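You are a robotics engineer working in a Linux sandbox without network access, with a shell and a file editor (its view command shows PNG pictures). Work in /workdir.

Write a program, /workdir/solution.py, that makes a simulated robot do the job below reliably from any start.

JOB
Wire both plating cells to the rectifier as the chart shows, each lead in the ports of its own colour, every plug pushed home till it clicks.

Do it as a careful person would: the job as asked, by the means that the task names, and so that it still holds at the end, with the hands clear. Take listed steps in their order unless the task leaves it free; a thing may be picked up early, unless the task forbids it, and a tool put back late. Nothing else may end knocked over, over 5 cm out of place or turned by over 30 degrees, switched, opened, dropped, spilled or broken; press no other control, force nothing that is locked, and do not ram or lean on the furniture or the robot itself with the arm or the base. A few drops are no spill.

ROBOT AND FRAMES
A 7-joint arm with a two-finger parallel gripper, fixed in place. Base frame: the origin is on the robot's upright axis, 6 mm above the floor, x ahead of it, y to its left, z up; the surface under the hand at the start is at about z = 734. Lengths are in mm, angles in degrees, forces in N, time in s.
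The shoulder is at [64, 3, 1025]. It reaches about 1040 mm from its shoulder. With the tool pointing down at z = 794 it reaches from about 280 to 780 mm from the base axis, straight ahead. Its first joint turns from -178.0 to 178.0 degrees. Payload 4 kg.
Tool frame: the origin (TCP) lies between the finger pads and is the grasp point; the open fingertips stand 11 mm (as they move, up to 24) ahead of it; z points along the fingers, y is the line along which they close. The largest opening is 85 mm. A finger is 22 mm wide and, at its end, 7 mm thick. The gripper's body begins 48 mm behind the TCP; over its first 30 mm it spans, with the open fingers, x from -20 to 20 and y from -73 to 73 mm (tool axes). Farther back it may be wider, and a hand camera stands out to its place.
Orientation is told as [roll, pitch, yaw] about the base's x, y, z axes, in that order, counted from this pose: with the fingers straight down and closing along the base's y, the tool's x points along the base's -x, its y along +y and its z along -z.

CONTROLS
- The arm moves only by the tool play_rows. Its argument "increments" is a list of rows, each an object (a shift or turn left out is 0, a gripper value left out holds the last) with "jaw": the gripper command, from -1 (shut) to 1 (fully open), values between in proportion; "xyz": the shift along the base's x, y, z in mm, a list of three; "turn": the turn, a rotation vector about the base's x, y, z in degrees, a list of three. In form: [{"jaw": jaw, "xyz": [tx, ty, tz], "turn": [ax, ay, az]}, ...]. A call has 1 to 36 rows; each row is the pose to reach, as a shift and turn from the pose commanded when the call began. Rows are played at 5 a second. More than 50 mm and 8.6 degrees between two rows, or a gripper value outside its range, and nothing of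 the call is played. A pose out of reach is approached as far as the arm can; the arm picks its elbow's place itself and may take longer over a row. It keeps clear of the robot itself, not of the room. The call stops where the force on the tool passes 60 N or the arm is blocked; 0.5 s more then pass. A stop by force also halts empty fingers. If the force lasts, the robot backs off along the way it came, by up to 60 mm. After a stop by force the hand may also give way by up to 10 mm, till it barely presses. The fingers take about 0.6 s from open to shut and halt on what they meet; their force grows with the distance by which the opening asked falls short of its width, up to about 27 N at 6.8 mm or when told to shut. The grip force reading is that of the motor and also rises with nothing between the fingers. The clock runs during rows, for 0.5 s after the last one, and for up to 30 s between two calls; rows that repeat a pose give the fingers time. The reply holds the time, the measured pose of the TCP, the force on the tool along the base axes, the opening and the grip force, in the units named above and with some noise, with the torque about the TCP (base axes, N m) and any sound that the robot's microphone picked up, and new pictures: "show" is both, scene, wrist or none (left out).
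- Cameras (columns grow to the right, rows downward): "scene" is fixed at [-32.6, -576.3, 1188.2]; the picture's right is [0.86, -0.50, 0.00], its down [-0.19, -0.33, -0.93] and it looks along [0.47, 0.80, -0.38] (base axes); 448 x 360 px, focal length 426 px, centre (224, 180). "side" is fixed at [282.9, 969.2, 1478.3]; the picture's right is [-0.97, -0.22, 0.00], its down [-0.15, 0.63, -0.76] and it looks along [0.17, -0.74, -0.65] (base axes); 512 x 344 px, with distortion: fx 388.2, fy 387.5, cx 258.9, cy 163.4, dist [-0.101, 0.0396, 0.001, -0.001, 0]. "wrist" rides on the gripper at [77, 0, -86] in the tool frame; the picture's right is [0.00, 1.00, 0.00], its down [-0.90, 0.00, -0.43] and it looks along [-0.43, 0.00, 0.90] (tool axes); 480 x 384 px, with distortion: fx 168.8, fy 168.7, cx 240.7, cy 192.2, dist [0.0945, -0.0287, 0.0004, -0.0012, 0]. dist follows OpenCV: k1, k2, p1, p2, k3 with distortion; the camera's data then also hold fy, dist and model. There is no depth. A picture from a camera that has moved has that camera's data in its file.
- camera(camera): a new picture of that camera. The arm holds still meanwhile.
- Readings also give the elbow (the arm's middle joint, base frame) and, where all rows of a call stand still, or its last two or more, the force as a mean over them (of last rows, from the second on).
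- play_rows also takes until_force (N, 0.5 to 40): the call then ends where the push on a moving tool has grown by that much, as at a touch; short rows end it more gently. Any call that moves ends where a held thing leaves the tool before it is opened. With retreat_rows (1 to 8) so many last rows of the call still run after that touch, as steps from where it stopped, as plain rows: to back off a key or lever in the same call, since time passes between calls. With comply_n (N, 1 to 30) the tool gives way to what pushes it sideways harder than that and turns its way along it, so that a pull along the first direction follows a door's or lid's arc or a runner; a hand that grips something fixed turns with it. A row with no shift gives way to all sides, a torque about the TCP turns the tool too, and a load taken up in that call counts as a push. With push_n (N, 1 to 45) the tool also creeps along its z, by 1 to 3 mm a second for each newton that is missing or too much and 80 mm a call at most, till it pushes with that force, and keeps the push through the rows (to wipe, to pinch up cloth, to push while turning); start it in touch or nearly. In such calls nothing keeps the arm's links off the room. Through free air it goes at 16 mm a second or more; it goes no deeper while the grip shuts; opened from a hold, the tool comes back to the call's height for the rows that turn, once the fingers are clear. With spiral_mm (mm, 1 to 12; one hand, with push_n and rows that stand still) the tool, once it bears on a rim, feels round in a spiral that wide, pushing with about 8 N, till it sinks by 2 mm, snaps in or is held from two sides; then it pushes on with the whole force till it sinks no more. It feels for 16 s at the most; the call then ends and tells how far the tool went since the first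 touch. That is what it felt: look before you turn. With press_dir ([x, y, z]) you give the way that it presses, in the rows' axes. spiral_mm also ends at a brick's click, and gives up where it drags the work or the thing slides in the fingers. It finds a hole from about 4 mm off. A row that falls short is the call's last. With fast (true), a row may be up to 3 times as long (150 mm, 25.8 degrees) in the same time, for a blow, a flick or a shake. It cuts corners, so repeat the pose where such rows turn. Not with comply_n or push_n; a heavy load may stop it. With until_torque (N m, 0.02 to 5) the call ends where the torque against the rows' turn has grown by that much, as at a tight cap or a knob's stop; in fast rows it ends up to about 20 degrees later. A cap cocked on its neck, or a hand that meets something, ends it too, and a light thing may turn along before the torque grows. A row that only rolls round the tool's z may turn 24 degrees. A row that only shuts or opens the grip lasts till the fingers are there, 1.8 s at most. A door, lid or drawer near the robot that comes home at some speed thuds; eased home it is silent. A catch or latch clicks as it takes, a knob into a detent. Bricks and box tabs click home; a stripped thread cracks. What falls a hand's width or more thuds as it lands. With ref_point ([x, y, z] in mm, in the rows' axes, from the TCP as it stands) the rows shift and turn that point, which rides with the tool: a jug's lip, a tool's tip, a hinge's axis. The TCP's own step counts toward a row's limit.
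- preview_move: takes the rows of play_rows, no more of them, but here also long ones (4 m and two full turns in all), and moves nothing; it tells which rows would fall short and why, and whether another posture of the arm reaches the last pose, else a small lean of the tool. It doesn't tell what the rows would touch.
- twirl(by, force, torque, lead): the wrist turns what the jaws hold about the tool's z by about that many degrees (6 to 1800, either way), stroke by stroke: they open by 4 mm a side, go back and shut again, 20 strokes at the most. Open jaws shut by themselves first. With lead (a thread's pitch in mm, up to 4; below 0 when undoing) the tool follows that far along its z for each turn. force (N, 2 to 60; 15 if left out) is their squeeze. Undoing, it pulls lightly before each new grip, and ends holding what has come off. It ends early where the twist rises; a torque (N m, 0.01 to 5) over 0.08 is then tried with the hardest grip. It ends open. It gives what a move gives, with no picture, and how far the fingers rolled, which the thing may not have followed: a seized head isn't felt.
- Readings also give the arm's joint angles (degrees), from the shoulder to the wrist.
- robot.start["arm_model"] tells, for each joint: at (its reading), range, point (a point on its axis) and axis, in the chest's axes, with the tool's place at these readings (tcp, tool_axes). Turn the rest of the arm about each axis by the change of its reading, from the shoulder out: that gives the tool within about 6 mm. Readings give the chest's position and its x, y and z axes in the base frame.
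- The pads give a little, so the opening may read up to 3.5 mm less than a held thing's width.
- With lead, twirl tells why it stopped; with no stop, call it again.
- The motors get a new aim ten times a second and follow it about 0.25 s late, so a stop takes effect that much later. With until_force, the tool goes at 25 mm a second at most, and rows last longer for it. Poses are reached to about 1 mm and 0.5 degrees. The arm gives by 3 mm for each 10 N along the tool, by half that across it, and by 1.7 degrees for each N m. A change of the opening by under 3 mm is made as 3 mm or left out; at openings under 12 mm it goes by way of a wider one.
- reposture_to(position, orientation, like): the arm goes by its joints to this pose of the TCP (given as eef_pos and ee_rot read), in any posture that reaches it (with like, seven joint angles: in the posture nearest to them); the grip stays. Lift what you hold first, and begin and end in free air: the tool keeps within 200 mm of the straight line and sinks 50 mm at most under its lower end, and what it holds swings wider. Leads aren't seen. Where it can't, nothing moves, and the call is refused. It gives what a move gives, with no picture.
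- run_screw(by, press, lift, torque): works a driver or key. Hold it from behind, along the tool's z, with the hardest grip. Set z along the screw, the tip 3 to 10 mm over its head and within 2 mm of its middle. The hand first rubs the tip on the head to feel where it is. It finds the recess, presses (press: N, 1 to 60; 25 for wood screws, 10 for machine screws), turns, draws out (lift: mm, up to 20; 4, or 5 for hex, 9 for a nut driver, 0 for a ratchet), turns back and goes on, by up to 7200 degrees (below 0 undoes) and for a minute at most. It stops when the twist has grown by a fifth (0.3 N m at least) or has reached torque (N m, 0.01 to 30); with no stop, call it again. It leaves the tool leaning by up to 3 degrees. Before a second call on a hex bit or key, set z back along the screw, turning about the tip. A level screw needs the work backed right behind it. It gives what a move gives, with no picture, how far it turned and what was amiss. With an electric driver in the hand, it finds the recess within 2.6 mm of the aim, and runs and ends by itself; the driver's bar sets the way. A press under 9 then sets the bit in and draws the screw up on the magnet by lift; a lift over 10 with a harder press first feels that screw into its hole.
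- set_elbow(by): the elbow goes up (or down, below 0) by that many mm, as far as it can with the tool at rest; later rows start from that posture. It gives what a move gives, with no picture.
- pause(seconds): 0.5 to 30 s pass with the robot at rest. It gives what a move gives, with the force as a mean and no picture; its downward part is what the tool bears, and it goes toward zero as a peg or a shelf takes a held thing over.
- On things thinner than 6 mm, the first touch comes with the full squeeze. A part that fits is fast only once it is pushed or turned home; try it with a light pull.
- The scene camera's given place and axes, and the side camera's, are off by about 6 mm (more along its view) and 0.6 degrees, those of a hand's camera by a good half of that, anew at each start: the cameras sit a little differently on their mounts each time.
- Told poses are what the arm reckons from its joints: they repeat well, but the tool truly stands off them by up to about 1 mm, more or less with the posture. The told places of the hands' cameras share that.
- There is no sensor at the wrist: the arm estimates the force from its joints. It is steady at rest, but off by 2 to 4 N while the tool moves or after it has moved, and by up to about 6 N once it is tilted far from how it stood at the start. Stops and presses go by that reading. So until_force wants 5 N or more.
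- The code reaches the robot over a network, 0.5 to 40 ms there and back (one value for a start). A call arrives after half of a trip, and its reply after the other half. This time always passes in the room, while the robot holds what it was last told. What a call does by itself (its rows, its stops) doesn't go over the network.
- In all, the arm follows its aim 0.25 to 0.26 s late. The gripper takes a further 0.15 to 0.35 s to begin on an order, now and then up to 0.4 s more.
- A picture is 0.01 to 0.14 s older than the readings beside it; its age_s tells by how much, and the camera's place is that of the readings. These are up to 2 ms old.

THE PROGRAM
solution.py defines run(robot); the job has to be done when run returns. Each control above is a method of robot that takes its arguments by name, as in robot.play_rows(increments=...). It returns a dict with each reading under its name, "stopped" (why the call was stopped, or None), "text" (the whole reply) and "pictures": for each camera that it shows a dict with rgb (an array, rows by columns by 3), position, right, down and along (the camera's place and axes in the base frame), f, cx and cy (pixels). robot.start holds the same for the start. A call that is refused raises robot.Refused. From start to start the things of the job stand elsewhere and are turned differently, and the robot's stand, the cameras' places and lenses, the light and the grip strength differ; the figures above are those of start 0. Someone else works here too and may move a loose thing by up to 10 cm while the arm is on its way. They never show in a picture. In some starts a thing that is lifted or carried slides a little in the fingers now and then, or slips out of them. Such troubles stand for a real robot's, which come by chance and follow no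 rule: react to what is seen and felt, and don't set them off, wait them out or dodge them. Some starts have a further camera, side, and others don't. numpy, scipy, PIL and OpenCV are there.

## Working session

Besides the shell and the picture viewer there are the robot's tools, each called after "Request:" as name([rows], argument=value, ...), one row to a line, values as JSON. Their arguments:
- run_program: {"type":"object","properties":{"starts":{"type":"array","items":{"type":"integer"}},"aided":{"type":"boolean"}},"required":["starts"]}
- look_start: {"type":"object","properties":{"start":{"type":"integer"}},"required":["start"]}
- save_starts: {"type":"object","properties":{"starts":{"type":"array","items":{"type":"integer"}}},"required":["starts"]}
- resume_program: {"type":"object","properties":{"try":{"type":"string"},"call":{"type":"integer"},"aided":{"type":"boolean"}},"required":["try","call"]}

Start 0 reads:
t: 0.0
eef_pos: [459.8, 9.5, 1092.6]
ee_rot: [0.0, 0.0, 0.0]
contact_force: [0.0, 0.0, 0.0]
ft_torque: [0.0, 0.0, 0.0]
width: 85.1
grasp_force: 0.0
joint angles: [128.0, -39.5, 82.1, 85.9, 39.6, 98.1, 138.5]
elbow: [230.2, -201.2, 1353.1]
chest position: [0.1, -0.2, 1024.8]
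chest axes: [[1.0, 0.0002, 0.0], [-0.0002, 1.0, 0.0], [0.0, 0.0, 1.0]]
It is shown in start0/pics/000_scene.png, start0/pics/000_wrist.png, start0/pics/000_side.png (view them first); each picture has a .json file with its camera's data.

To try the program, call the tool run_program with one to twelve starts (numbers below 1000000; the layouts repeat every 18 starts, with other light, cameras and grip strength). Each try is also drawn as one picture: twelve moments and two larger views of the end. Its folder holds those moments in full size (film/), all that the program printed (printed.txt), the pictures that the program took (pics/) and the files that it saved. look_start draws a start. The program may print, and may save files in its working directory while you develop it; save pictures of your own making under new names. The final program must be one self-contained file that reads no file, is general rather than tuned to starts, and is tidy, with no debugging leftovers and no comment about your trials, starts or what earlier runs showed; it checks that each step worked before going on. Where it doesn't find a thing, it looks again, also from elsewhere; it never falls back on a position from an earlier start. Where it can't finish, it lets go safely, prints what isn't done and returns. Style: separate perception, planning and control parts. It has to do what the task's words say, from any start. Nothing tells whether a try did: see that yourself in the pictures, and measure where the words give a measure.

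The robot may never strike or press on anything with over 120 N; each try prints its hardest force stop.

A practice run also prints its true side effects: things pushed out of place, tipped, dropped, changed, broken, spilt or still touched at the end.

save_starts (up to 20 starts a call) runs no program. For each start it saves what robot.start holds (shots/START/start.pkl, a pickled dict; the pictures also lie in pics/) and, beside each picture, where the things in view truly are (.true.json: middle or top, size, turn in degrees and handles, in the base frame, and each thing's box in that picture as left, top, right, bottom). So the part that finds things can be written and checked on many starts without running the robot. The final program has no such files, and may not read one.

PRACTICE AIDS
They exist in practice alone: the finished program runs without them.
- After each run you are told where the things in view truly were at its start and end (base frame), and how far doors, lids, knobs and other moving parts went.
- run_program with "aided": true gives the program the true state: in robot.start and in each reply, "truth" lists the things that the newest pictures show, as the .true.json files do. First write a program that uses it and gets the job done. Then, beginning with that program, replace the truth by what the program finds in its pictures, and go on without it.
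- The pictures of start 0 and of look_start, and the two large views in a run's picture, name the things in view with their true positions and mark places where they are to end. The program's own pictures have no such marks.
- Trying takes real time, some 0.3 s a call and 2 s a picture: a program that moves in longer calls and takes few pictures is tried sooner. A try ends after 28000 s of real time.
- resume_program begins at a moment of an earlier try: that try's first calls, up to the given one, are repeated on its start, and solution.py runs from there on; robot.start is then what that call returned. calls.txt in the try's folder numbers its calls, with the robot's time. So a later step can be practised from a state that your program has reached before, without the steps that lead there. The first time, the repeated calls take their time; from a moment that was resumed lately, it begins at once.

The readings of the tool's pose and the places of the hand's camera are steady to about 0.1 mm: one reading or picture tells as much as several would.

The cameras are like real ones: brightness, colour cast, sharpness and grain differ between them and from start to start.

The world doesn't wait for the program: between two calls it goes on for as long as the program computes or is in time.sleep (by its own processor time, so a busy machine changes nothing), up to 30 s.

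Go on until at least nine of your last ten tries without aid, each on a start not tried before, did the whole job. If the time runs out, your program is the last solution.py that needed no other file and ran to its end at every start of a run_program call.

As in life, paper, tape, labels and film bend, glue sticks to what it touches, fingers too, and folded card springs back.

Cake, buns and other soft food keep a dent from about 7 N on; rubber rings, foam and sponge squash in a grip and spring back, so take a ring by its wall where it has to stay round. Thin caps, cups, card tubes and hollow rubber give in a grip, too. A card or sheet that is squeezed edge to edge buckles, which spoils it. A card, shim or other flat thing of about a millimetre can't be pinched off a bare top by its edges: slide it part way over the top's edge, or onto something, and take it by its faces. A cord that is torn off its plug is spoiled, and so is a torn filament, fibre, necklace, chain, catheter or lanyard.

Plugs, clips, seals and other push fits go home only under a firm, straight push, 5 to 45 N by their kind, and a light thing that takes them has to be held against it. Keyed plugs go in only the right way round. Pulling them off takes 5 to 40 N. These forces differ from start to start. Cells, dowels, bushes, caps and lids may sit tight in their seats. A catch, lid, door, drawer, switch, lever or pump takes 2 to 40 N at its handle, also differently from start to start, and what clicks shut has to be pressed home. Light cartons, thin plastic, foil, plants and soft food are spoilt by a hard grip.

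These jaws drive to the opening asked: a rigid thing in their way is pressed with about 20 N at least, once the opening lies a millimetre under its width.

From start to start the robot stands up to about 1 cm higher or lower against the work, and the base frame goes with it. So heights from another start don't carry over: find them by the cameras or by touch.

```bash
cd /workdir && ls -laR . | head -50 && cat start0/pics/*.json; nproc; free -g; python3 -V
```

```text
.:
total 16
drwxr-xr-x  4 agent agent 4096 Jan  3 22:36 .
drwxr-xr-x 22 root  root  4096 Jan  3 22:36 ..
drwxr-xr-x  2 agent agent 4096 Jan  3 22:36 pics
drwxr-xr-x  3 agent agent 4096 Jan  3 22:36 start0

./pics:
total 8
drwxr-xr-x 2 agent agent 4096 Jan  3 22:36 .
drwxr-xr-x 4 agent agent 4096 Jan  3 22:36 ..

./start0:
total 12
drwxr-xr-x 3 agent agent 4096 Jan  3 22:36 .
drwxr-xr-x 4 agent agent 4096 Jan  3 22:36 ..
drwxr-xr-x 2 agent agent 4096 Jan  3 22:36 pics

./start0/pics:
total 880
drwxr-xr-x 2 agent agent   4096 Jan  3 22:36 .
drwxr-xr-x 3 agent agent   4096 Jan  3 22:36 ..
-rw-r--r-- 1 agent agent    195 Jan  1  1970 000_scene.json
-rw-r--r-- 1 agent agent 299044 Jan  1  1970 000_scene.png
-rw-r--r-- 1 agent agent    272 Jan  1  1970 000_side.json
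-rw-r--r-- 1 agent agent 272544 Jan  1  1970 000_side.png
-rw-r--r-- 1 agent agent    272 Jan  1  1970 000_wrist.json
-rw-r--r-- 1 agent agent 302170 Jan  1  1970 000_wrist.png
{"position": [-32.6, -576.3, 1188.2], "right": [0.8643, -0.503, 0.0], "down": [-0.1893, -0.3253, -0.9265], "along": [0.466, 0.8007, -0.3764], "f": 426.4, "cx": 224.0, "cy": 180.0, "age_s": 0.121}{"position": [282.9, 969.2, 1478.3], "right": [-0.9744, -0.2249, 0.0], "down": [-0.1464, 0.6344, -0.759], "along": [0.1707, -0.7396, -0.6511], "f": 388.2, "cx": 258.9, "cy": 163.4, "fy": 387.5, "dist": [-0.101, 0.0396, 0.001, -0.001, 0], "model": "radial", "age_s": 0.113}{"position": [382.9, 8.3, 1178.5], "right": [0.0009, 1.0, -0.0004], "down": [0.9028, -0.0006, 0.4302], "along": [0.4302, -0.0008, -0.9028], "f": 168.8, "cx": 240.7, "cy": 192.2, "fy": 168.7, "dist": [0.0945, -0.0287, 0.0004, -0.0012, 0], "model": "radial", "age_s": 0.112}2
               total        used        free      shared  buff/cache   available
Mem:               3           0           3           0           0           3
Swap:              0           0           0
Python 3.13.15
```

View /workdir/start0/pics/000_scene.png

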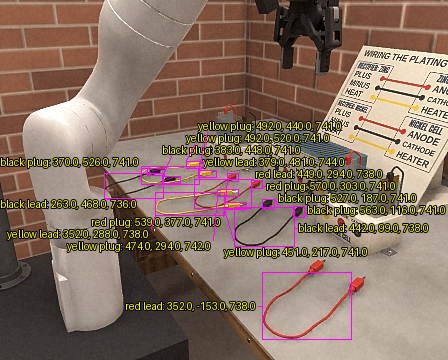

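View /workdir/start0/pics/000_wrist.png

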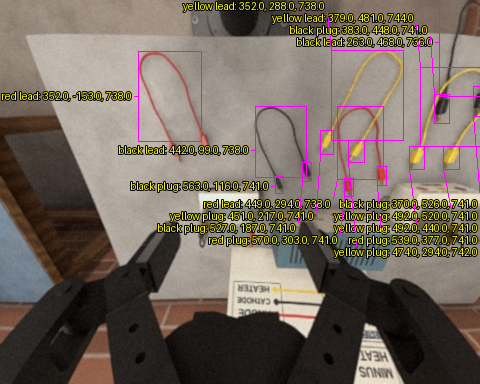

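View /workdir/start0/pics/000_side.png

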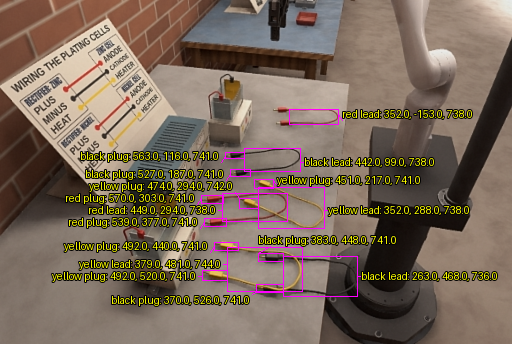

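Request:
save_starts(starts=[0,1,2,3,4,5,6,7,8,9,10,11,12,13,14,15,16,17])

```text
shots/0: start.pkl, pics/000_scene.true.json, pics/000_wrist.true.json, pics/000_side.true.json
shots/1: start.pkl, pics/000_scene.true.json, pics/000_wrist.true.json, pics/000_side.true.json
shots/2: start.pkl, pics/000_scene.true.json, pics/000_wrist.true.json, pics/000_side.true.json
shots/3: start.pkl, pics/000_scene.true.json, pics/000_wrist.true.json, pics/000_side.true.json
shots/4: start.pkl, pics/000_scene.true.json, pics/000_wrist.true.json, pics/000_side.true.json
shots/5: start.pkl, pics/000_scene.true.json, pics/000_wrist.true.json, pics/000_side.true.json
shots/6: start.pkl, pics/000_scene.true.json, pics/000_wrist.true.json, pics/000_side.true.json
shots/7: start.pkl, pics/000_scene.true.json, pics/000_wrist.true.json, pics/000_side.true.json
shots/8: start.pkl, pics/000_scene.true.json, pics/000_wrist.true.json, pics/000_side.true.json
shots/9: start.pkl, pics/000_scene.true.json, pics/000_wrist.true.json, pics/000_side.true.json
shots/10: start.pkl, pics/000_scene.true.json, pics/000_wrist.true.json, pics/000_side.true.json
shots/11: start.pkl, pics/000_scene.true.json, pics/000_wrist.true.json, pics/000_side.true.json
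shots/12: start.pkl, pics/000_scene.true.json, pics/000_wrist.true.json, pics/000_side.true.json
shots/13: start.pkl, pics/000_scene.true.json, pics/000_wrist.true.json, pics/000_side.true.json
shots/14: start.pkl, pics/000_scene.true.json, pics/000_wrist.true.json, pics/000_side.true.json
shots/15: start.pkl, pics/000_scene.true.json, pics/000_wrist.true.json, pics/000_side.true.json
shots/16: start.pkl, pics/000_scene.true.json, pics/000_wrist.true.json, pics/000_side.true.json
shots/17: start.pkl, pics/000_scene.true.json, pics/000_wrist.true.json, pics/000_side.true.json
```

```bash
cd /workdir && ls -R shots/0; for f in shots/0/pics/*.true.json; do echo $f; cat $f; echo; done; python3 -c "
import pickle
d=pickle.load(open('shots/0/start.pkl','rb'))
for k,v in d.items():
    if k=='pictures':
        for c,p in v.items(): print(c,{a:(b if a!='rgb' else b.shape) for a,b in p.items()})
    else: print(k,v)
"; pip list 2>/dev/null
```

```text
shots/0:
pics
start.pkl

shots/0/pics:
000_scene.json
000_scene.png
000_scene.true.json
000_side.json
000_side.png
000_side.true.json
000_wrist.json
000_wrist.png
000_wrist.true.json
shots/0/pics/000_scene.true.json
{"time_s": 0.0, "things": [{"name": "black lead", "centre": [263.0, 468.0, 736.0], "corners": [[344.0, 522.0, 741.0], [198.0, 480.0, 732.0], [203.0, 431.0, 733.0], [358.0, 443.0, 741.0]], "top_z": 741.0, "box": [104, 173, 163, 198]}, {"name": "black plug", "centre": [370.0, 526.0, 741.0], "size": [14.0, 14.0, 56.0], "yaw": -80.0, "tilt": 90, "foot_top_z": [734.0, 748.0], "box": [147, 168, 164, 175]}, {"name": "black plug", "centre": [383.0, 448.0, 741.0], "size": [14.0, 14.0, 56.0], "yaw": -80.0, "tilt": 90, "foot_top_z": [734.0, 749.0], "box": [162, 176, 180, 183]}, {"name": "yellow lead", "centre": [379.0, 481.0, 744.0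], "corners": [[466.0, 520.0, 741.0], [326.0, 518.0, 748.0], [326.0, 443.0, 744.0], [466.0, 440.0, 741.0]], "top_z": 751.0, "box": [141, 166, 199, 184]}, {"name": "yellow plug", "centre": [492.0, 520.0, 741.0], "size": [14.0, 14.0, 56.0], "yaw": -90.0, "tilt": 90, "foot_top_z": [734.0, 748.0], "box": [186, 161, 203, 168]}, {"name": "yellow plug", "centre": [492.0, 440.0, 741.0], "size": [14.0, 14.0, 56.0], "yaw": -90.0, "tilt": 90, "foot_top_z": [734.0, 748.0], "box": [198, 170, 216, 177]}, {"name": "red lead", "centre": [449.0, 294.0, 738.0], "corners": [[515.0, 366.0, 741.0], [380.0, 292.0, 737.0], [399.0, 245.0, 736.0], [547.0, 293.0, 741.0]], "top_z": 741.0, "box": [194, 179, 251, 208]}, {"name": "red plug", "centre": [539.0, 377.0, 741.0], "size": [14.0, 14.0, 56.0], "yaw": -67.0, "tilt": 90, "foot_top_z": [734.0, 748.0], "box": [227, 173, 238, 181]}, {"name": "red plug", "centre": [570.0, 303.0, 741.0], "size": [14.0, 14.0, 56.0], "yaw": -67.0, "tilt": 90, "foot_top_z": [734.0, 748.0], "box": [251, 180, 262, 188]}, {"name": "yellow lead", "centre": [352.0, 288.0, 738.0], "corners": [[305.0, 336.0, 737.0], [284.0, 277.0, 736.0], [426.0, 224.0, 741.0], [449.0, 301.0, 742.0]], "top_z": 742.0, "box": [155, 192, 224, 215]}, {"name": "yellow plug", "centre": [474.0, 294.0, 742.0], "size": [14.0, 14.0, 56.0], "yaw": -106.0, "tilt": 89, "foot_top_z": [734.0, 749.0], "box": [217, 189, 238, 196]}, {"name": "yellow plug", "centre": [451.0, 217.0, 741.0], "size": [14.0, 14.0, 56.0], "yaw": -106.0, "tilt": 90, "foot_top_z": [734.0, 748.0], "box": [224, 202, 246, 209]}, {"name": "black lead", "centre": [442.0, 99.0, 738.0], "corners": [[504.0, 175.0, 741.0], [376.0, 92.0, 736.0], [395.0, 46.0, 736.0], [540.0, 104.0, 741.0]], "top_z": 741.0, "box": [234, 207, 294, 246]}, {"name":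 "black plug", "centre": [527.0, 187.0, 741.0], "size": [14.0, 14.0, 56.0], "yaw": -63.0, "tilt": 90, "foot_top_z": [734.0, 748.0], "box": [262, 199, 274, 209]}, {"name": "black plug", "centre": [563.0, 116.0, 741.0], "size": [14.0, 14.0, 56.0], "yaw": -63.0, "tilt": 90, "foot_top_z": [734.0, 748.0], "box": [293, 206, 304, 217]}, {"name": "red lead", "centre": [352.0, -153.0, 738.0], "corners": [[425.0, -88.0, 741.0], [283.0, -148.0, 736.0], [297.0, -197.0, 736.0], [449.0, -165.0, 741.0]], "top_z": 741.0, "box": [262, 272, 351, 339]}]}
shots/0/pics/000_side.true.json
{"time_s": 0.0, "things": [{"name": "black lead", "centre": [263.0, 468.0, 736.0], "corners": [[344.0, 522.0, 741.0], [198.0, 480.0, 732.0], [203.0, 431.0, 733.0], [358.0, 443.0, 741.0]], "top_z": 741.0, "box": [283, 256, 357, 296]}, {"name": "black plug", "centre": [370.0, 526.0, 741.0], "size": [14.0, 14.0, 56.0], "yaw": -80.0, "tilt": 90, "foot_top_z": [734.0, 748.0], "box": [256, 284, 283, 292]}, {"name": "black plug", "centre": [383.0, 448.0, 741.0], "size": [14.0, 14.0, 56.0], "yaw": -80.0, "tilt": 90, "foot_top_z": [734.0, 749.0], "box": [258, 253, 283, 261]}, {"name": "yellow lead", "centre": [379.0, 481.0, 744.0], "corners": [[466.0, 520.0, 741.0], [326.0, 518.0, 748.0], [326.0, 443.0, 744.0], [466.0, 440.0, 741.0]], "top_z": 751.0, "box": [227, 247, 302, 291]}, {"name": "yellow plug", "centre": [492.0, 520.0, 741.0], "size": [14.0, 14.0, 56.0], "yaw": -90.0, "tilt": 90, "foot_top_z": [734.0, 748.0], "box": [202, 270, 227, 280]}, {"name": "yellow plug", "centre": [492.0, 440.0, 741.0], "size": [14.0, 14.0, 56.0], "yaw": -90.0, "tilt": 90, "foot_top_z": [734.0, 748.0], "box": [214, 242, 238, 250]}, {"name": "red lead", "centre": [449.0, 294.0, 738.0], "corners": [[515.0, 366.0, 741.0], [380.0, 292.0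, 737.0], [399.0, 245.0, 736.0], [547.0, 293.0, 741.0]], "top_z": 741.0, "box": [222, 193, 287, 221]}, {"name": "red plug", "centre": [539.0, 377.0, 741.0], "size": [14.0, 14.0, 56.0], "yaw": -67.0, "tilt": 90, "foot_top_z": [734.0, 748.0], "box": [204, 218, 226, 226]}, {"name": "red plug", "centre": [570.0, 303.0, 741.0], "size": [14.0, 14.0, 56.0], "yaw": -67.0, "tilt": 90, "foot_top_z": [734.0, 748.0], "box": [201, 195, 223, 203]}, {"name": "yellow lead", "centre": [352.0, 288.0, 738.0], "corners": [[305.0, 336.0, 737.0], [284.0, 277.0, 736.0], [426.0, 224.0, 741.0], [449.0, 301.0, 742.0]], "top_z": 742.0, "box": [258, 187, 324, 228]}, {"name": "yellow plug", "centre": [474.0, 294.0, 742.0], "size": [14.0, 14.0, 56.0], "yaw": -106.0, "tilt": 89, "foot_top_z": [734.0, 749.0], "box": [239, 198, 258, 208]}, {"name": "yellow plug", "centre": [451.0, 217.0, 741.0], "size": [14.0, 14.0, 56.0], "yaw": -106.0, "tilt": 90, "foot_top_z": [734.0, 748.0], "box": [254, 179, 273, 188]}, {"name": "black lead", "centre": [442.0, 99.0, 738.0], "corners": [[504.0, 175.0, 741.0], [376.0, 92.0, 736.0], [395.0, 46.0, 736.0], [540.0, 104.0, 741.0]], "top_z": 741.0, "box": [244, 148, 300, 171]}, {"name": "black plug", "centre": [527.0, 187.0, 741.0], "size": [14.0, 14.0, 56.0], "yaw": -63.0, "tilt": 90, "foot_top_z": [734.0, 748.0], "box": [230, 169, 250, 176]}, {"name": "black plug", "centre": [563.0, 116.0, 741.0], "size": [14.0, 14.0, 56.0], "yaw": -63.0, "tilt": 90, "foot_top_z": [734.0, 748.0], "box": [225, 152, 244, 158]}, {"name": "red lead", "centre": [352.0, -153.0, 738.0], "corners": [[425.0, -88.0, 741.0], [283.0, -148.0, 736.0], [297.0, -197.0, 736.0], [449.0, -165.0, 741.0]], "top_z": 741.0, "box": [289, 109, 338, 124]}]}
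shots/0/pics/000_wrist.true.json
{"time_s": 0.0, "things": [{"name": "black lead", "centre": [263.0, 468.0, 736.0], "corners": [[344.0, 522.0, 741.0], [198.0, 480.0, 732.0], [203.0, 431.0, 733.0], [358.0, 443.0, 741.0]], "top_z": 741.0, "box": [439, -8, 504, 96]}, {"name": "black plug", "centre": [370.0, 526.0, 741.0], "size": [14.0, 14.0, 56.0], "yaw": -80.0, "tilt": 90, "foot_top_z": [734.0, 748.0], "box": [473, 86, 489, 116]}, {"name": "black plug", "centre": [383.0, 448.0, 741.0], "size": [14.0, 14.0, 56.0], "yaw": -80.0, "tilt": 90, "foot_top_z": [734.0, 749.0], "box": [434, 94, 449, 123]}, {"name": "yellow lead", "centre": [379.0, 481.0, 744.0], "corners": [[466.0, 520.0, 741.0], [326.0, 518.0, 748.0], [326.0, 443.0, 744.0], [466.0, 440.0, 741.0]], "top_z": 751.0, "box": [420, 67, 495, 146]}, {"name": "yellow plug", "centre": [492.0, 520.0, 741.0], "size": [14.0, 14.0, 56.0], "yaw": -90.0, "tilt": 90, "foot_top_z": [734.0, 748.0], "box": [443, 146, 459, 169]}, {"name": "yellow plug", "centre": [492.0, 440.0, 741.0], "size": [14.0, 14.0, 56.0], "yaw": -90.0, "tilt": 90, "foot_top_z": [734.0, 748.0], "box": [409, 146, 424, 169]}, {"name": "red lead", "centre": [449.0, 294.0, 738.0], "corners": [[515.0, 366.0, 741.0], [380.0, 292.0, 737.0], [399.0, 245.0, 736.0], [547.0, 293.0, 741.0]], "top_z": 741.0, "box": [337, 106, 383, 179]}, {"name": "red plug", "centre": [539.0, 377.0, 741.0], "size": [14.0, 14.0, 56.0], "yaw": -67.0, "tilt": 90, "foot_top_z": [734.0, 748.0], "box": [377, 166, 386, 185]}, {"name": "red plug", "centre": [570.0, 303.0, 741.0], "size": [14.0, 14.0, 56.0], "yaw": -67.0, "tilt": 90, "foot_top_z": [734.0, 748.0], "box": [344, 178, 353, 196]}, {"name": "yellow lead", "centre": [352.0, 288.0, 738.0], "corners": [[305.0, 336.0, 737.0], [284.0, 277.0, 736.0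], [426.0, 224.0, 741.0], [449.0, 301.0, 742.0]], "top_z": 742.0, "box": [331, 50, 403, 140]}, {"name": "yellow plug", "centre": [474.0, 294.0, 742.0], "size": [14.0, 14.0, 56.0], "yaw": -106.0, "tilt": 89, "foot_top_z": [734.0, 749.0], "box": [348, 140, 364, 162]}, {"name": "yellow plug", "centre": [451.0, 217.0, 741.0], "size": [14.0, 14.0, 56.0], "yaw": -106.0, "tilt": 90, "foot_top_z": [734.0, 748.0], "box": [320, 130, 333, 154]}, {"name": "black lead", "centre": [442.0, 99.0, 738.0], "corners": [[504.0, 175.0, 741.0], [376.0, 92.0, 736.0], [395.0, 46.0, 736.0], [540.0, 104.0, 741.0]], "top_z": 741.0, "box": [255, 106, 306, 177]}, {"name": "black plug", "centre": [527.0, 187.0, 741.0], "size": [14.0, 14.0, 56.0], "yaw": -63.0, "tilt": 90, "foot_top_z": [734.0, 748.0], "box": [302, 162, 311, 181]}, {"name": "black plug", "centre": [563.0, 116.0, 741.0], "size": [14.0, 14.0, 56.0], "yaw": -63.0, "tilt": 90, "foot_top_z": [734.0, 748.0], "box": [275, 176, 283, 193]}, {"name": "red lead", "centre": [352.0, -153.0, 738.0], "corners": [[425.0, -88.0, 741.0], [283.0, -148.0, 736.0], [297.0, -197.0, 736.0], [449.0, -165.0, 741.0]], "top_z": 741.0, "box": [138, 51, 201, 141]}]}
stopped None
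text t: 0.0
eef_pos: [459.8, 9.5, 1092.6]
ee_rot: [0.0, 0.0, 0.0]
contact_force: [0.0, 0.0, 0.0]
ft_torque: [0.0, 0.0, 0.0]
width: 85.1
grasp_force: 0.0
joint angles: [128.0, -39.5, 82.1, 85.9, 39.6, 98.1, 138.5]
elbow: [230.2, -201.2, 1353.1]
chest position: [0.1, -0.2, 1024.8]
chest axes: [[1.0, 0.0002, 0.0], [-0.0002, 1.0, 0.0], [0.0, 0.0, 1.0]]
t 0.0
eef_pos [459.8, 9.5, 1092.6]
ee_rot [0.0, 0.0, 0.0]
contact_force [0.0, 0.0, 0.0]
ft_torque [0.0, 0.0, 0.0]
width 85.1
grasp_force 0.0
joint angles [128.0, -39.5, 82.1, 85.9, 39.6, 98.1, 138.5]
elbow [230.2, -201.2, 1353.1]
chest position [0.1, -0.2, 1024.8]
chest axes [[1.0, 0.0002, 0.0], [-0.0002, 1.0, 0.0], [0.0, 0.0, 1.0]]
scene {'position': array([ -32.6, -576.3, 1188.2]), 'right': array([ 0.8643, -0.503 ,  0.    ]), 'down': array([-0.1893, -0.3253, -0.9265]), 'along': array([ 0.466 ,  0.8007, -0.3764]), 'f': 426.4, 'cx': 224.0, 'cy': 180.0, 'age_s': 0.121, 'rgb': (360, 448, 3)}
wrist {'position': array([ 382.9,    8.3, 1178.5]), 'right': array([ 9.e-04,  1.e+00, -4.e-04]), 'down': array([ 9.028e-01, -6.000e-04,  4.302e-01]), 'along': array([ 4.302e-01, -8.000e-04, -9.028e-01]), 'f': 168.8, 'cx': 240.7, 'cy': 192.2, 'fy': 168.7, 'dist': array([ 0.0945, -0.0287,  0.0004, -0.0012,  0.    ]), 'model': 'radial', 'age_s': 0.112, 'rgb': (384, 480, 3)}
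side {'position': array([ 282.9,  969.2, 1478.3]), 'right': array([-0.9744, -0.2249,  0.    ]), 'down': array([-0.1464,  0.6344, -0.759 ]), 'along': array([ 0.1707, -0.7396, -0.6511]), 'f': 388.2, 'cx': 258.9, 'cy': 163.4, 'fy': 387.5, 'dist': array([-0.101 ,  0.0396,  0.001 , -0.001 ,  0.    ]), 'model': 'radial', 'age_s': 0.113, 'rgb': (344, 512, 3)}
arm_model {'at': [127.98, -39.54, 82.09, 85.91, 39.56, 98.14, 138.52], 'range': [[-175.0, 175.0], [-126.0, 126.0], [-175.0, 175.0], [2.0, 145.0], [-175.0, 175.0], [-117.0, 117.0], [-175.0, 175.0]], 'point': [[60.0, 0.0, -128.4], [64.2, 3.3, 0.0], [151.7, -98.3, 162.2], [230.4, -200.6, 328.5], [381.3, -60.7, 362.2], [459.7, 8.9, 377.3], [459.7, 9.2, 209.8]], 'axis': [[0.0, 0.0, 1.0], [-0.7882, -0.6154, 0.0], [-0.3918, 0.5018, -0.7711], [-0.5785, 0.5173, 0.6306], [-0.7415, -0.6556, -0.1424], [-0.6624, 0.7491, 0.0002], [-0.0005, -0.0008, 1.0]], 'slides': [False, False, False, False, False, False, False], 'tcp': [459.8, 9.3, 67.8], 'tool_axes': [[-1.0, -0.0002, -0.0005], [-0.0002, 1.0, 0.0008], [0.0005, 0.0008, -1.0]]}
```

```bash
cd /workdir && mkdir -p v && python3 -c "
import cv2, scipy, numpy, PIL
print(cv2.__version__, scipy.__version__, numpy.__version__, PIL.__version__)
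import pickle, numpy as np
for s in [0,1,2]:
    d=pickle.load(open(f'shots/{s}/start.pkl','rb'))
    for c in d['pictures']:
        im=d['pictures'][c]['rgb']
        cv2.imwrite(f'v/s{s}_{c}.png',cv2.resize(im[...,::-1],None,fx=3,fy=3,interpolation=cv2.INTER_CUBIC))
for s in range(18):
    d=pickle.load(open(f'shots/{s}/start.pkl','rb'))
    print(s,d['eef_pos'],d['joint angles'],{c:(p['position'].round(),p['f'],p['rgb'].shape) for c,p in d['pictures'].items()})
"; python3 -c "help('modules')" 2>/dev/null | head -100; which gcc g++ cc
```

```text
4.12.0 1.16.1 2.3.5 12.3.0
0 [459.8, 9.5, 1092.6] [128.0, -39.5, 82.1, 85.9, 39.6, 98.1, 138.5] {'scene': (array([ -33., -576., 1188.]), 426.4, (360, 448, 3)), 'wrist': (array([ 383.,    8., 1178.]), 168.8, (384, 480, 3)), 'side': (array([ 283.,  969., 1478.]), 388.2, (344, 512, 3))}
1 [445.6, 48.5, 1082.6] [-43.7, 37.4, -92.8, 86.3, 37.5, 94.6, 133.7] {'scene': (array([ 533., -508., 1309.]), 419.7, (360, 448, 3)), 'wrist': (array([ 369.,   48., 1168.]), 168.8, (384, 480, 3)), 'side': (array([-135.,  532., 1703.]), 306.5, (344, 512, 3))}
2 [414.9, 167.8, 1044.4] [-7.4, 16.9, -43.1, 91.8, 11.9, 76.1, 142.6] {'scene': (array([ 207., -707., 1189.]), 402.6, (360, 448, 3)), 'wrist': (array([ 338.,  167., 1130.]), 168.8, (384, 480, 3)), 'side': (array([ 176., -683., 1873.]), 437.7, (344, 512, 3))}
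3 [454.5, -68.8, 1087.7] [19.1, 13.2, 38.0, 86.0, -8.2, 83.5, -160.9] {'scene': (array([  74., -585., 1499.]), 402.2, (360, 448, 3)), 'wrist': (array([ 378.,  -70., 1174.]), 168.8, (384, 480, 3)), 'side': (array([  51.,  653., 1499.]), 339.7, (344, 512, 3))}
4 [455.2, 66.3, 1047.4] [-36.3, 26.9, -69.5, 89.7, 25.6, 81.1, 145.0] {'scene': (array([ 509., -697., 1145.]), 436.8, (360, 448, 3)), 'wrist': (array([ 378.,   65., 1133.]), 168.8, (384, 480, 3)), 'side': (array([ 146.,  898., 1503.]), 387.0, (344, 512, 3))}
5 [86.8, 451.7, 1048.4] [85.6, 20.0, -1.2, 81.5, 0.6, 78.4, 93.1] {'scene': (array([ 379., -252., 1593.]), 407.5, (360, 448, 3)), 'wrist': (array([  10.,  450., 1134.]), 168.8, (384, 480, 3)), 'side': (array([ 402., -676., 2223.]), 437.7, (344, 512, 3))}
6 [454.3, -101.0, 1055.1] [10.3, 14.6, 32.6, 89.7, -8.0, 77.9, -156.9] {'scene': (array([  94., -806., 1209.]), 429.8, (360, 448, 3)), 'wrist': (array([ 378., -102., 1141.]), 168.8, (384, 480, 3)), 'side': (array([ 140.,  513., 1679.]), 302.5, (344, 512, 3))}
7 [375.5, -27.8, 1135.1] [-118.4, -28.2, -71.5, 88.4, -27.1, 100.0, -135.8] {'scene': (array([ 152., -731., 1310.]), 388.4, (360, 448, 3)), 'wrist': (array([ 299.,  -29., 1221.]), 168.8, (384, 480, 3)), 'side': (array([-158.,  710., 1844.]), 437.7, (344, 512, 3))}
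8 [264.9, 351.7, 1051.7] [57.0, 14.1, -3.3, 89.2, 0.8, 76.9, 119.6] {'scene': (array([  26., -600., 1249.]), 441.6, (360, 448, 3)), 'wrist': (array([ 188.,  351., 1138.]), 168.8, (384, 480, 3)), 'side': (array([  18., -452., 1970.]), 437.7, (344, 512, 3))}
9 [413.4, 131.7, 1054.0] [-13.4, 13.9, -42.6, 93.0, 9.6, 76.8, 149.5] {'scene': (array([-236.,  629., 1560.]), 367.8, (360, 448, 3)), 'wrist': (array([ 336.,  131., 1140.]), 168.8, (384, 480, 3)), 'side': (array([ 585., -440., 1445.]), 337.3, (344, 512, 3))}
10 [421.7, 131.7, 1069.0] [-26.1, 20.5, -64.0, 89.2, 18.5, 81.8, 140.9] {'scene': (array([ 642., -415., 1260.]), 392.7, (360, 448, 3)), 'wrist': (array([ 345.,  131., 1155.]), 168.8, (384, 480, 3)), 'side': (array([-288.,  594., 1565.]), 331.3, (344, 512, 3))}
11 [453.1, 300.9, 1031.6] [32.5, 26.6, -7.7, 74.8, 3.5, 78.7, 140.0] {'scene': (array([ 422., -508., 1250.]), 434.5, (360, 448, 3)), 'wrist': (array([ 376.,  300., 1117.]), 168.8, (384, 480, 3)), 'side': (array([-191.,  828., 1548.]), 378.9, (344, 512, 3))}
12 [412.5, 97.5, 1127.8] [-33.4, 15.4, -64.5, 82.5, 13.9, 90.7, 149.9] {'scene': (array([ -92.,  664., 1552.]), 382.0, (360, 448, 3)), 'wrist': (array([ 336.,   97., 1214.]), 168.8, (384, 480, 3)), 'side': (array([ 187., -489., 1551.]), 331.1, (344, 512, 3))}
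13 [459.8, 244.7, 1113.3] [18.3, 23.1, -21.6, 66.8, 8.3, 91.6, 141.9] {'scene': (array([ 229.,  787., 1614.]), 387.7, (360, 448, 3)), 'wrist': (array([ 383.,  244., 1199.]), 168.8, (384, 480, 3)), 'side': (array([ 385., -753., 1084.]), 388.3, (344, 512, 3))}
14 [460.4, -4.8, 1112.5] [126.9, -39.9, 80.0, 82.5, 40.3, 102.0, 139.9] {'scene': (array([ 226., -771., 1155.]), 417.8, (360, 448, 3)), 'wrist': (array([ 384.,   -5., 1198.]), 168.8, (384, 480, 3)), 'side': (array([  94.,  797., 1450.]), 371.7, (344, 512, 3))}
15 [441.9, -98.2, 1064.5] [3.2, 11.9, 22.3, 90.3, -4.5, 78.7, -160.5] {'scene': (array([  69., -714., 1400.]), 402.4, (360, 448, 3)), 'wrist': (array([ 365.,  -99., 1150.]), 168.8, (384, 480, 3)), 'side': (array([ -248., -1294.,  1754.]), 437.7, (344, 512, 3))}
16 [413.0, 290.1, 1091.1] [39.1, 19.9, -0.2, 73.7, 0.0, 86.4, 140.8] {'scene': (array([ 479., -575., 1195.]), 398.9, (360, 448, 3)), 'wrist': (array([ 336.,  289., 1177.]), 168.8, (384, 480, 3)), 'side': (array([-373.,  558., 1410.]), 381.5, (344, 512, 3))}
17 [487.5, 240.3, 1047.1] [14.0, 27.6, -25.5, 72.9, 11.6, 82.0, 141.4] {'scene': (array([  56., -704., 1127.]), 474.4, (360, 448, 3)), 'wrist': (array([ 411.,  239., 1133.]), 168.8, (384, 480, 3)), 'side': (array([ -90.,  692., 1453.]), 358.8, (344, 512, 3))}

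Please wait a moment while I gather a list of all available modules...

OpenGL              _stat               fcntl               readline
PIL                 _statistics         filecmp             reprlib
__future__          _string             fileinput           resource
__hello__           _strptime           fnmatch             rlcompleter
__phello__          _struct             fractions           robot_link
_abc                _suggestions        fsspec              runpy
_aix_support        _symtable           ftplib              sched
_android_support    _sysconfig          functools           scipy
_apple_support      _sysconfigdata__linux_x86_64-linux-gnu gc                  secrets
_ast                _testbuffer         genericpath         select
_asyncio            _testcapi           getopt              selectors
_bisect             _testclinic         getpass             shelve
_blake2             _testclinic_limited gettext             shlex
_bz2                _testexternalinspection glfw                shutil
_codecs             _testimportmultiple glob                signal
_codecs_cn          _testinternalcapi   graphlib            site
_codecs_hk          _testlimitedcapi    grp                 smtplib
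_codecs_iso2022     _testmultiphase     gzip                socket
_codecs_jp          _testsinglephase    hashlib             socketserver
_codecs_kr          _thread             heapq               sqlite3
_codecs_tw          _threading_local    hmac                sre_compile
_collections        _tokenize           html                sre_constants
_collections_abc    _tracemalloc        http                sre_parse
_colorize           _typing             idlelib             ssl
_compat_pickle      _uuid               imaplib             stat
_compression        _warnings           importlib           statistics
_contextvars        _weakref            importlib_resources string
_csv                _weakrefset         inspect             stringprep
_ctypes             _xxtestfuzz         io                  struct
_ctypes_test        _zoneinfo           ipaddress           subprocess
_curses             abc                 itertools           symtable
_curses_panel       absl                json                sys
_datetime           antigravity         keyword             sysconfig
_dbm                argparse            linecache           syslog
_decimal            array               locale              tabnanny
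_elementtree        ast                 logging             tarfile
_functools          asyncio             lzma                tempfile
_gdbm               atexit              mailbox             termios
_hashlib            base64              marshal             test
_heapq              bdb                 math                textwrap
_imp                binascii            mimetypes           this
_interpchannels     bisect              mmap                threading
_interpqueues       builtins            modulefinder        time
_interpreters       bz2                 mujoco              timeit
_io                 cProfile            multiprocessing     tkinter
_ios_support        calendar            netrc               token
_json               cmath               ntpath              tokenize
_locale             cmd                 nturl2path          tomllib
_lsprof             code                numbers             trace
_lzma               codecs              numpy               traceback
_markupbase         codeop              opcode              tracemalloc
_md5                collections         operator            tty
_multibytecodec     colorsys            optparse            turtle
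_multiprocessing    compileall          os                  turtledemo
_opcode             concurrent          pathlib             types
_opcode_metadata    configparser        pdb                 typing
_operator           contextlib          pickle              typing_extensions
_osx_support        contextvars         pickletools         unicodedata
_pickle             copy                pkgutil             unittest
_posixshmem         copyreg             platform            urllib
_posixsubprocess    csv                 plistlib            uuid
_py_abc             ctypes              poplib              venv
_pydatetime         curses              posix               warnings
_pydecimal          cv2                 posixpath           wave
_pyio               dataclasses         pprint              weakref
_pylong             datetime            profile             webbrowser
_pyrepl             dbm                 pstats              wsgiref
_queue              decimal             pty                 xml
_random             difflib             pwd                 xmlrpc
_sha1               dis                 py_compile          xxlimited
_sha2               doctest             pyclbr              xxlimited_35
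_sha3               email               pydoc               xxsubtype
_signal             encodings           pydoc_data          zipapp
_sitebuiltins       ensurepip           pyexpat             zipfile
_socket             enum                queue               zipimport
_sqlite3            errno               quopri              zipp
_sre                etils               random              zlib
_ssl                faulthandler        re                  zoneinfo

Enter any module name to get more help.  Or, type "modules spam" to search
for modules whose name or summary contain the string "spam".
which: no gcc in (/usr/local/sbin:/usr/local/bin:/usr/sbin:/usr/bin:/sbin:/bin)
which: no g++ in (/usr/local/sbin:/usr/local/bin:/usr/sbin:/usr/bin:/sbin:/bin)
which: no cc in (/usr/local/sbin:/usr/local/bin:/usr/sbin:/usr/bin:/sbin:/bin)
```

View /workdir/v/s0_scene.png

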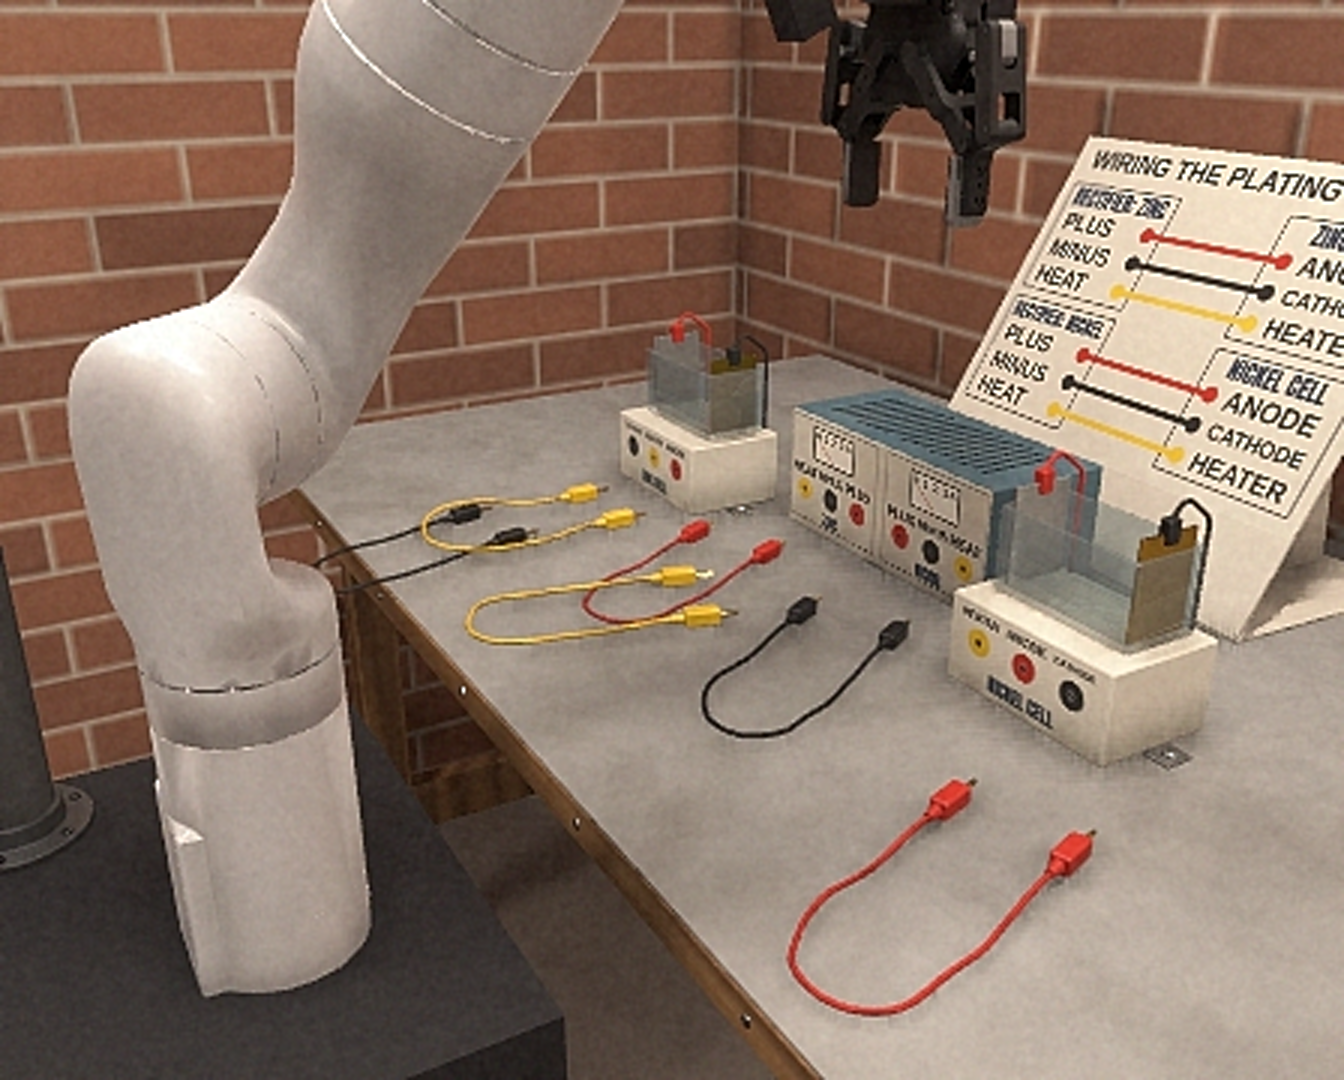

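View /workdir/v/s0_side.png

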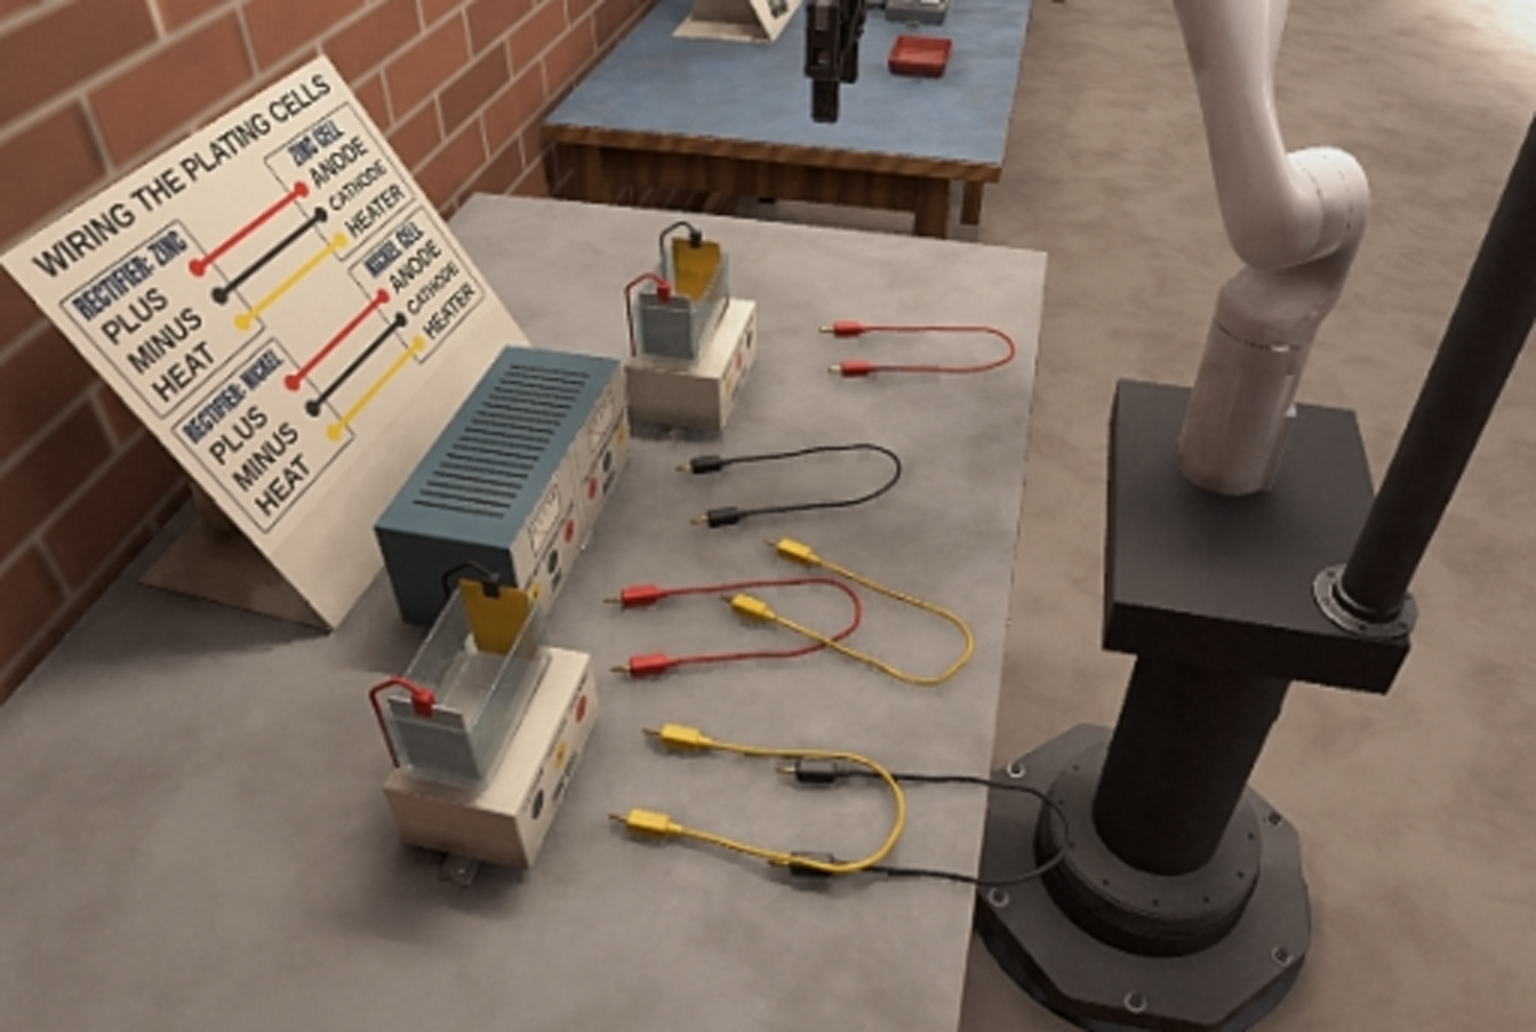

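View /workdir/v/s0_wrist.png

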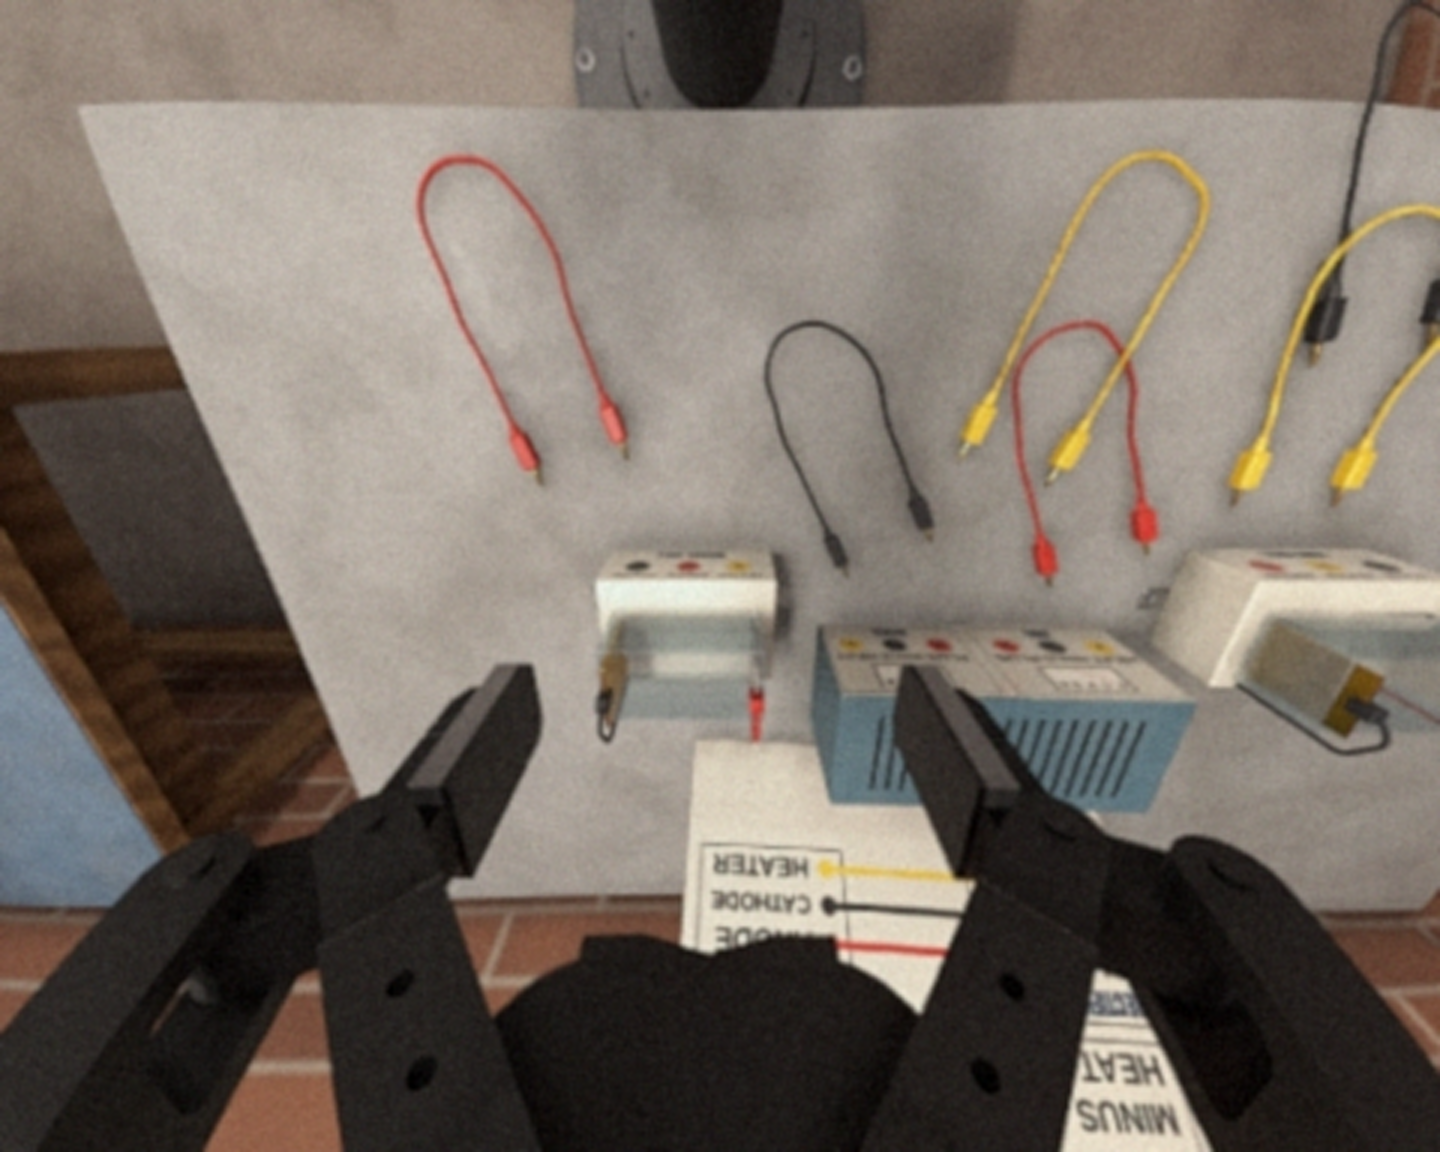

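```bash
cd /workdir && cat > mont.py <<'E'
import cv2, pickle, numpy as np
def montage(ims, cols, labels=None):
    h=max(i.shape[0] for i in ims); w=max(i.shape[1] for i in ims)
    rows=(len(ims)+cols-1)//cols
    out=np.zeros((rows*h,cols*w,3),np.uint8)
    for k,i in enumerate(ims):
        if i.ndim==2: i=np.dstack([i]*3)
        r,c=divmod(k,cols); out[r*h:r*h+i.shape[0],c*w:c*w+i.shape[1]]=i
        if labels is not None: cv2.putText(out,str(labels[k]),(c*w+4,r*h+16),0,0.55,(0,255,0),2)
    return out
E
python3 -c "
from mont import *
D=[pickle.load(open(f'shots/{s}/start.pkl','rb')) for s in range(18)]
for c in ['scene','wrist','side']:
  for k in range(2):
    cv2.imwrite(f'v/all_{c}{k}.png',montage([d['pictures'][c]['rgb'][...,::-1] for d in D[9*k:9*k+9]],3,range(9*k,9*k+9)))
"
```

```text
(no output)
```

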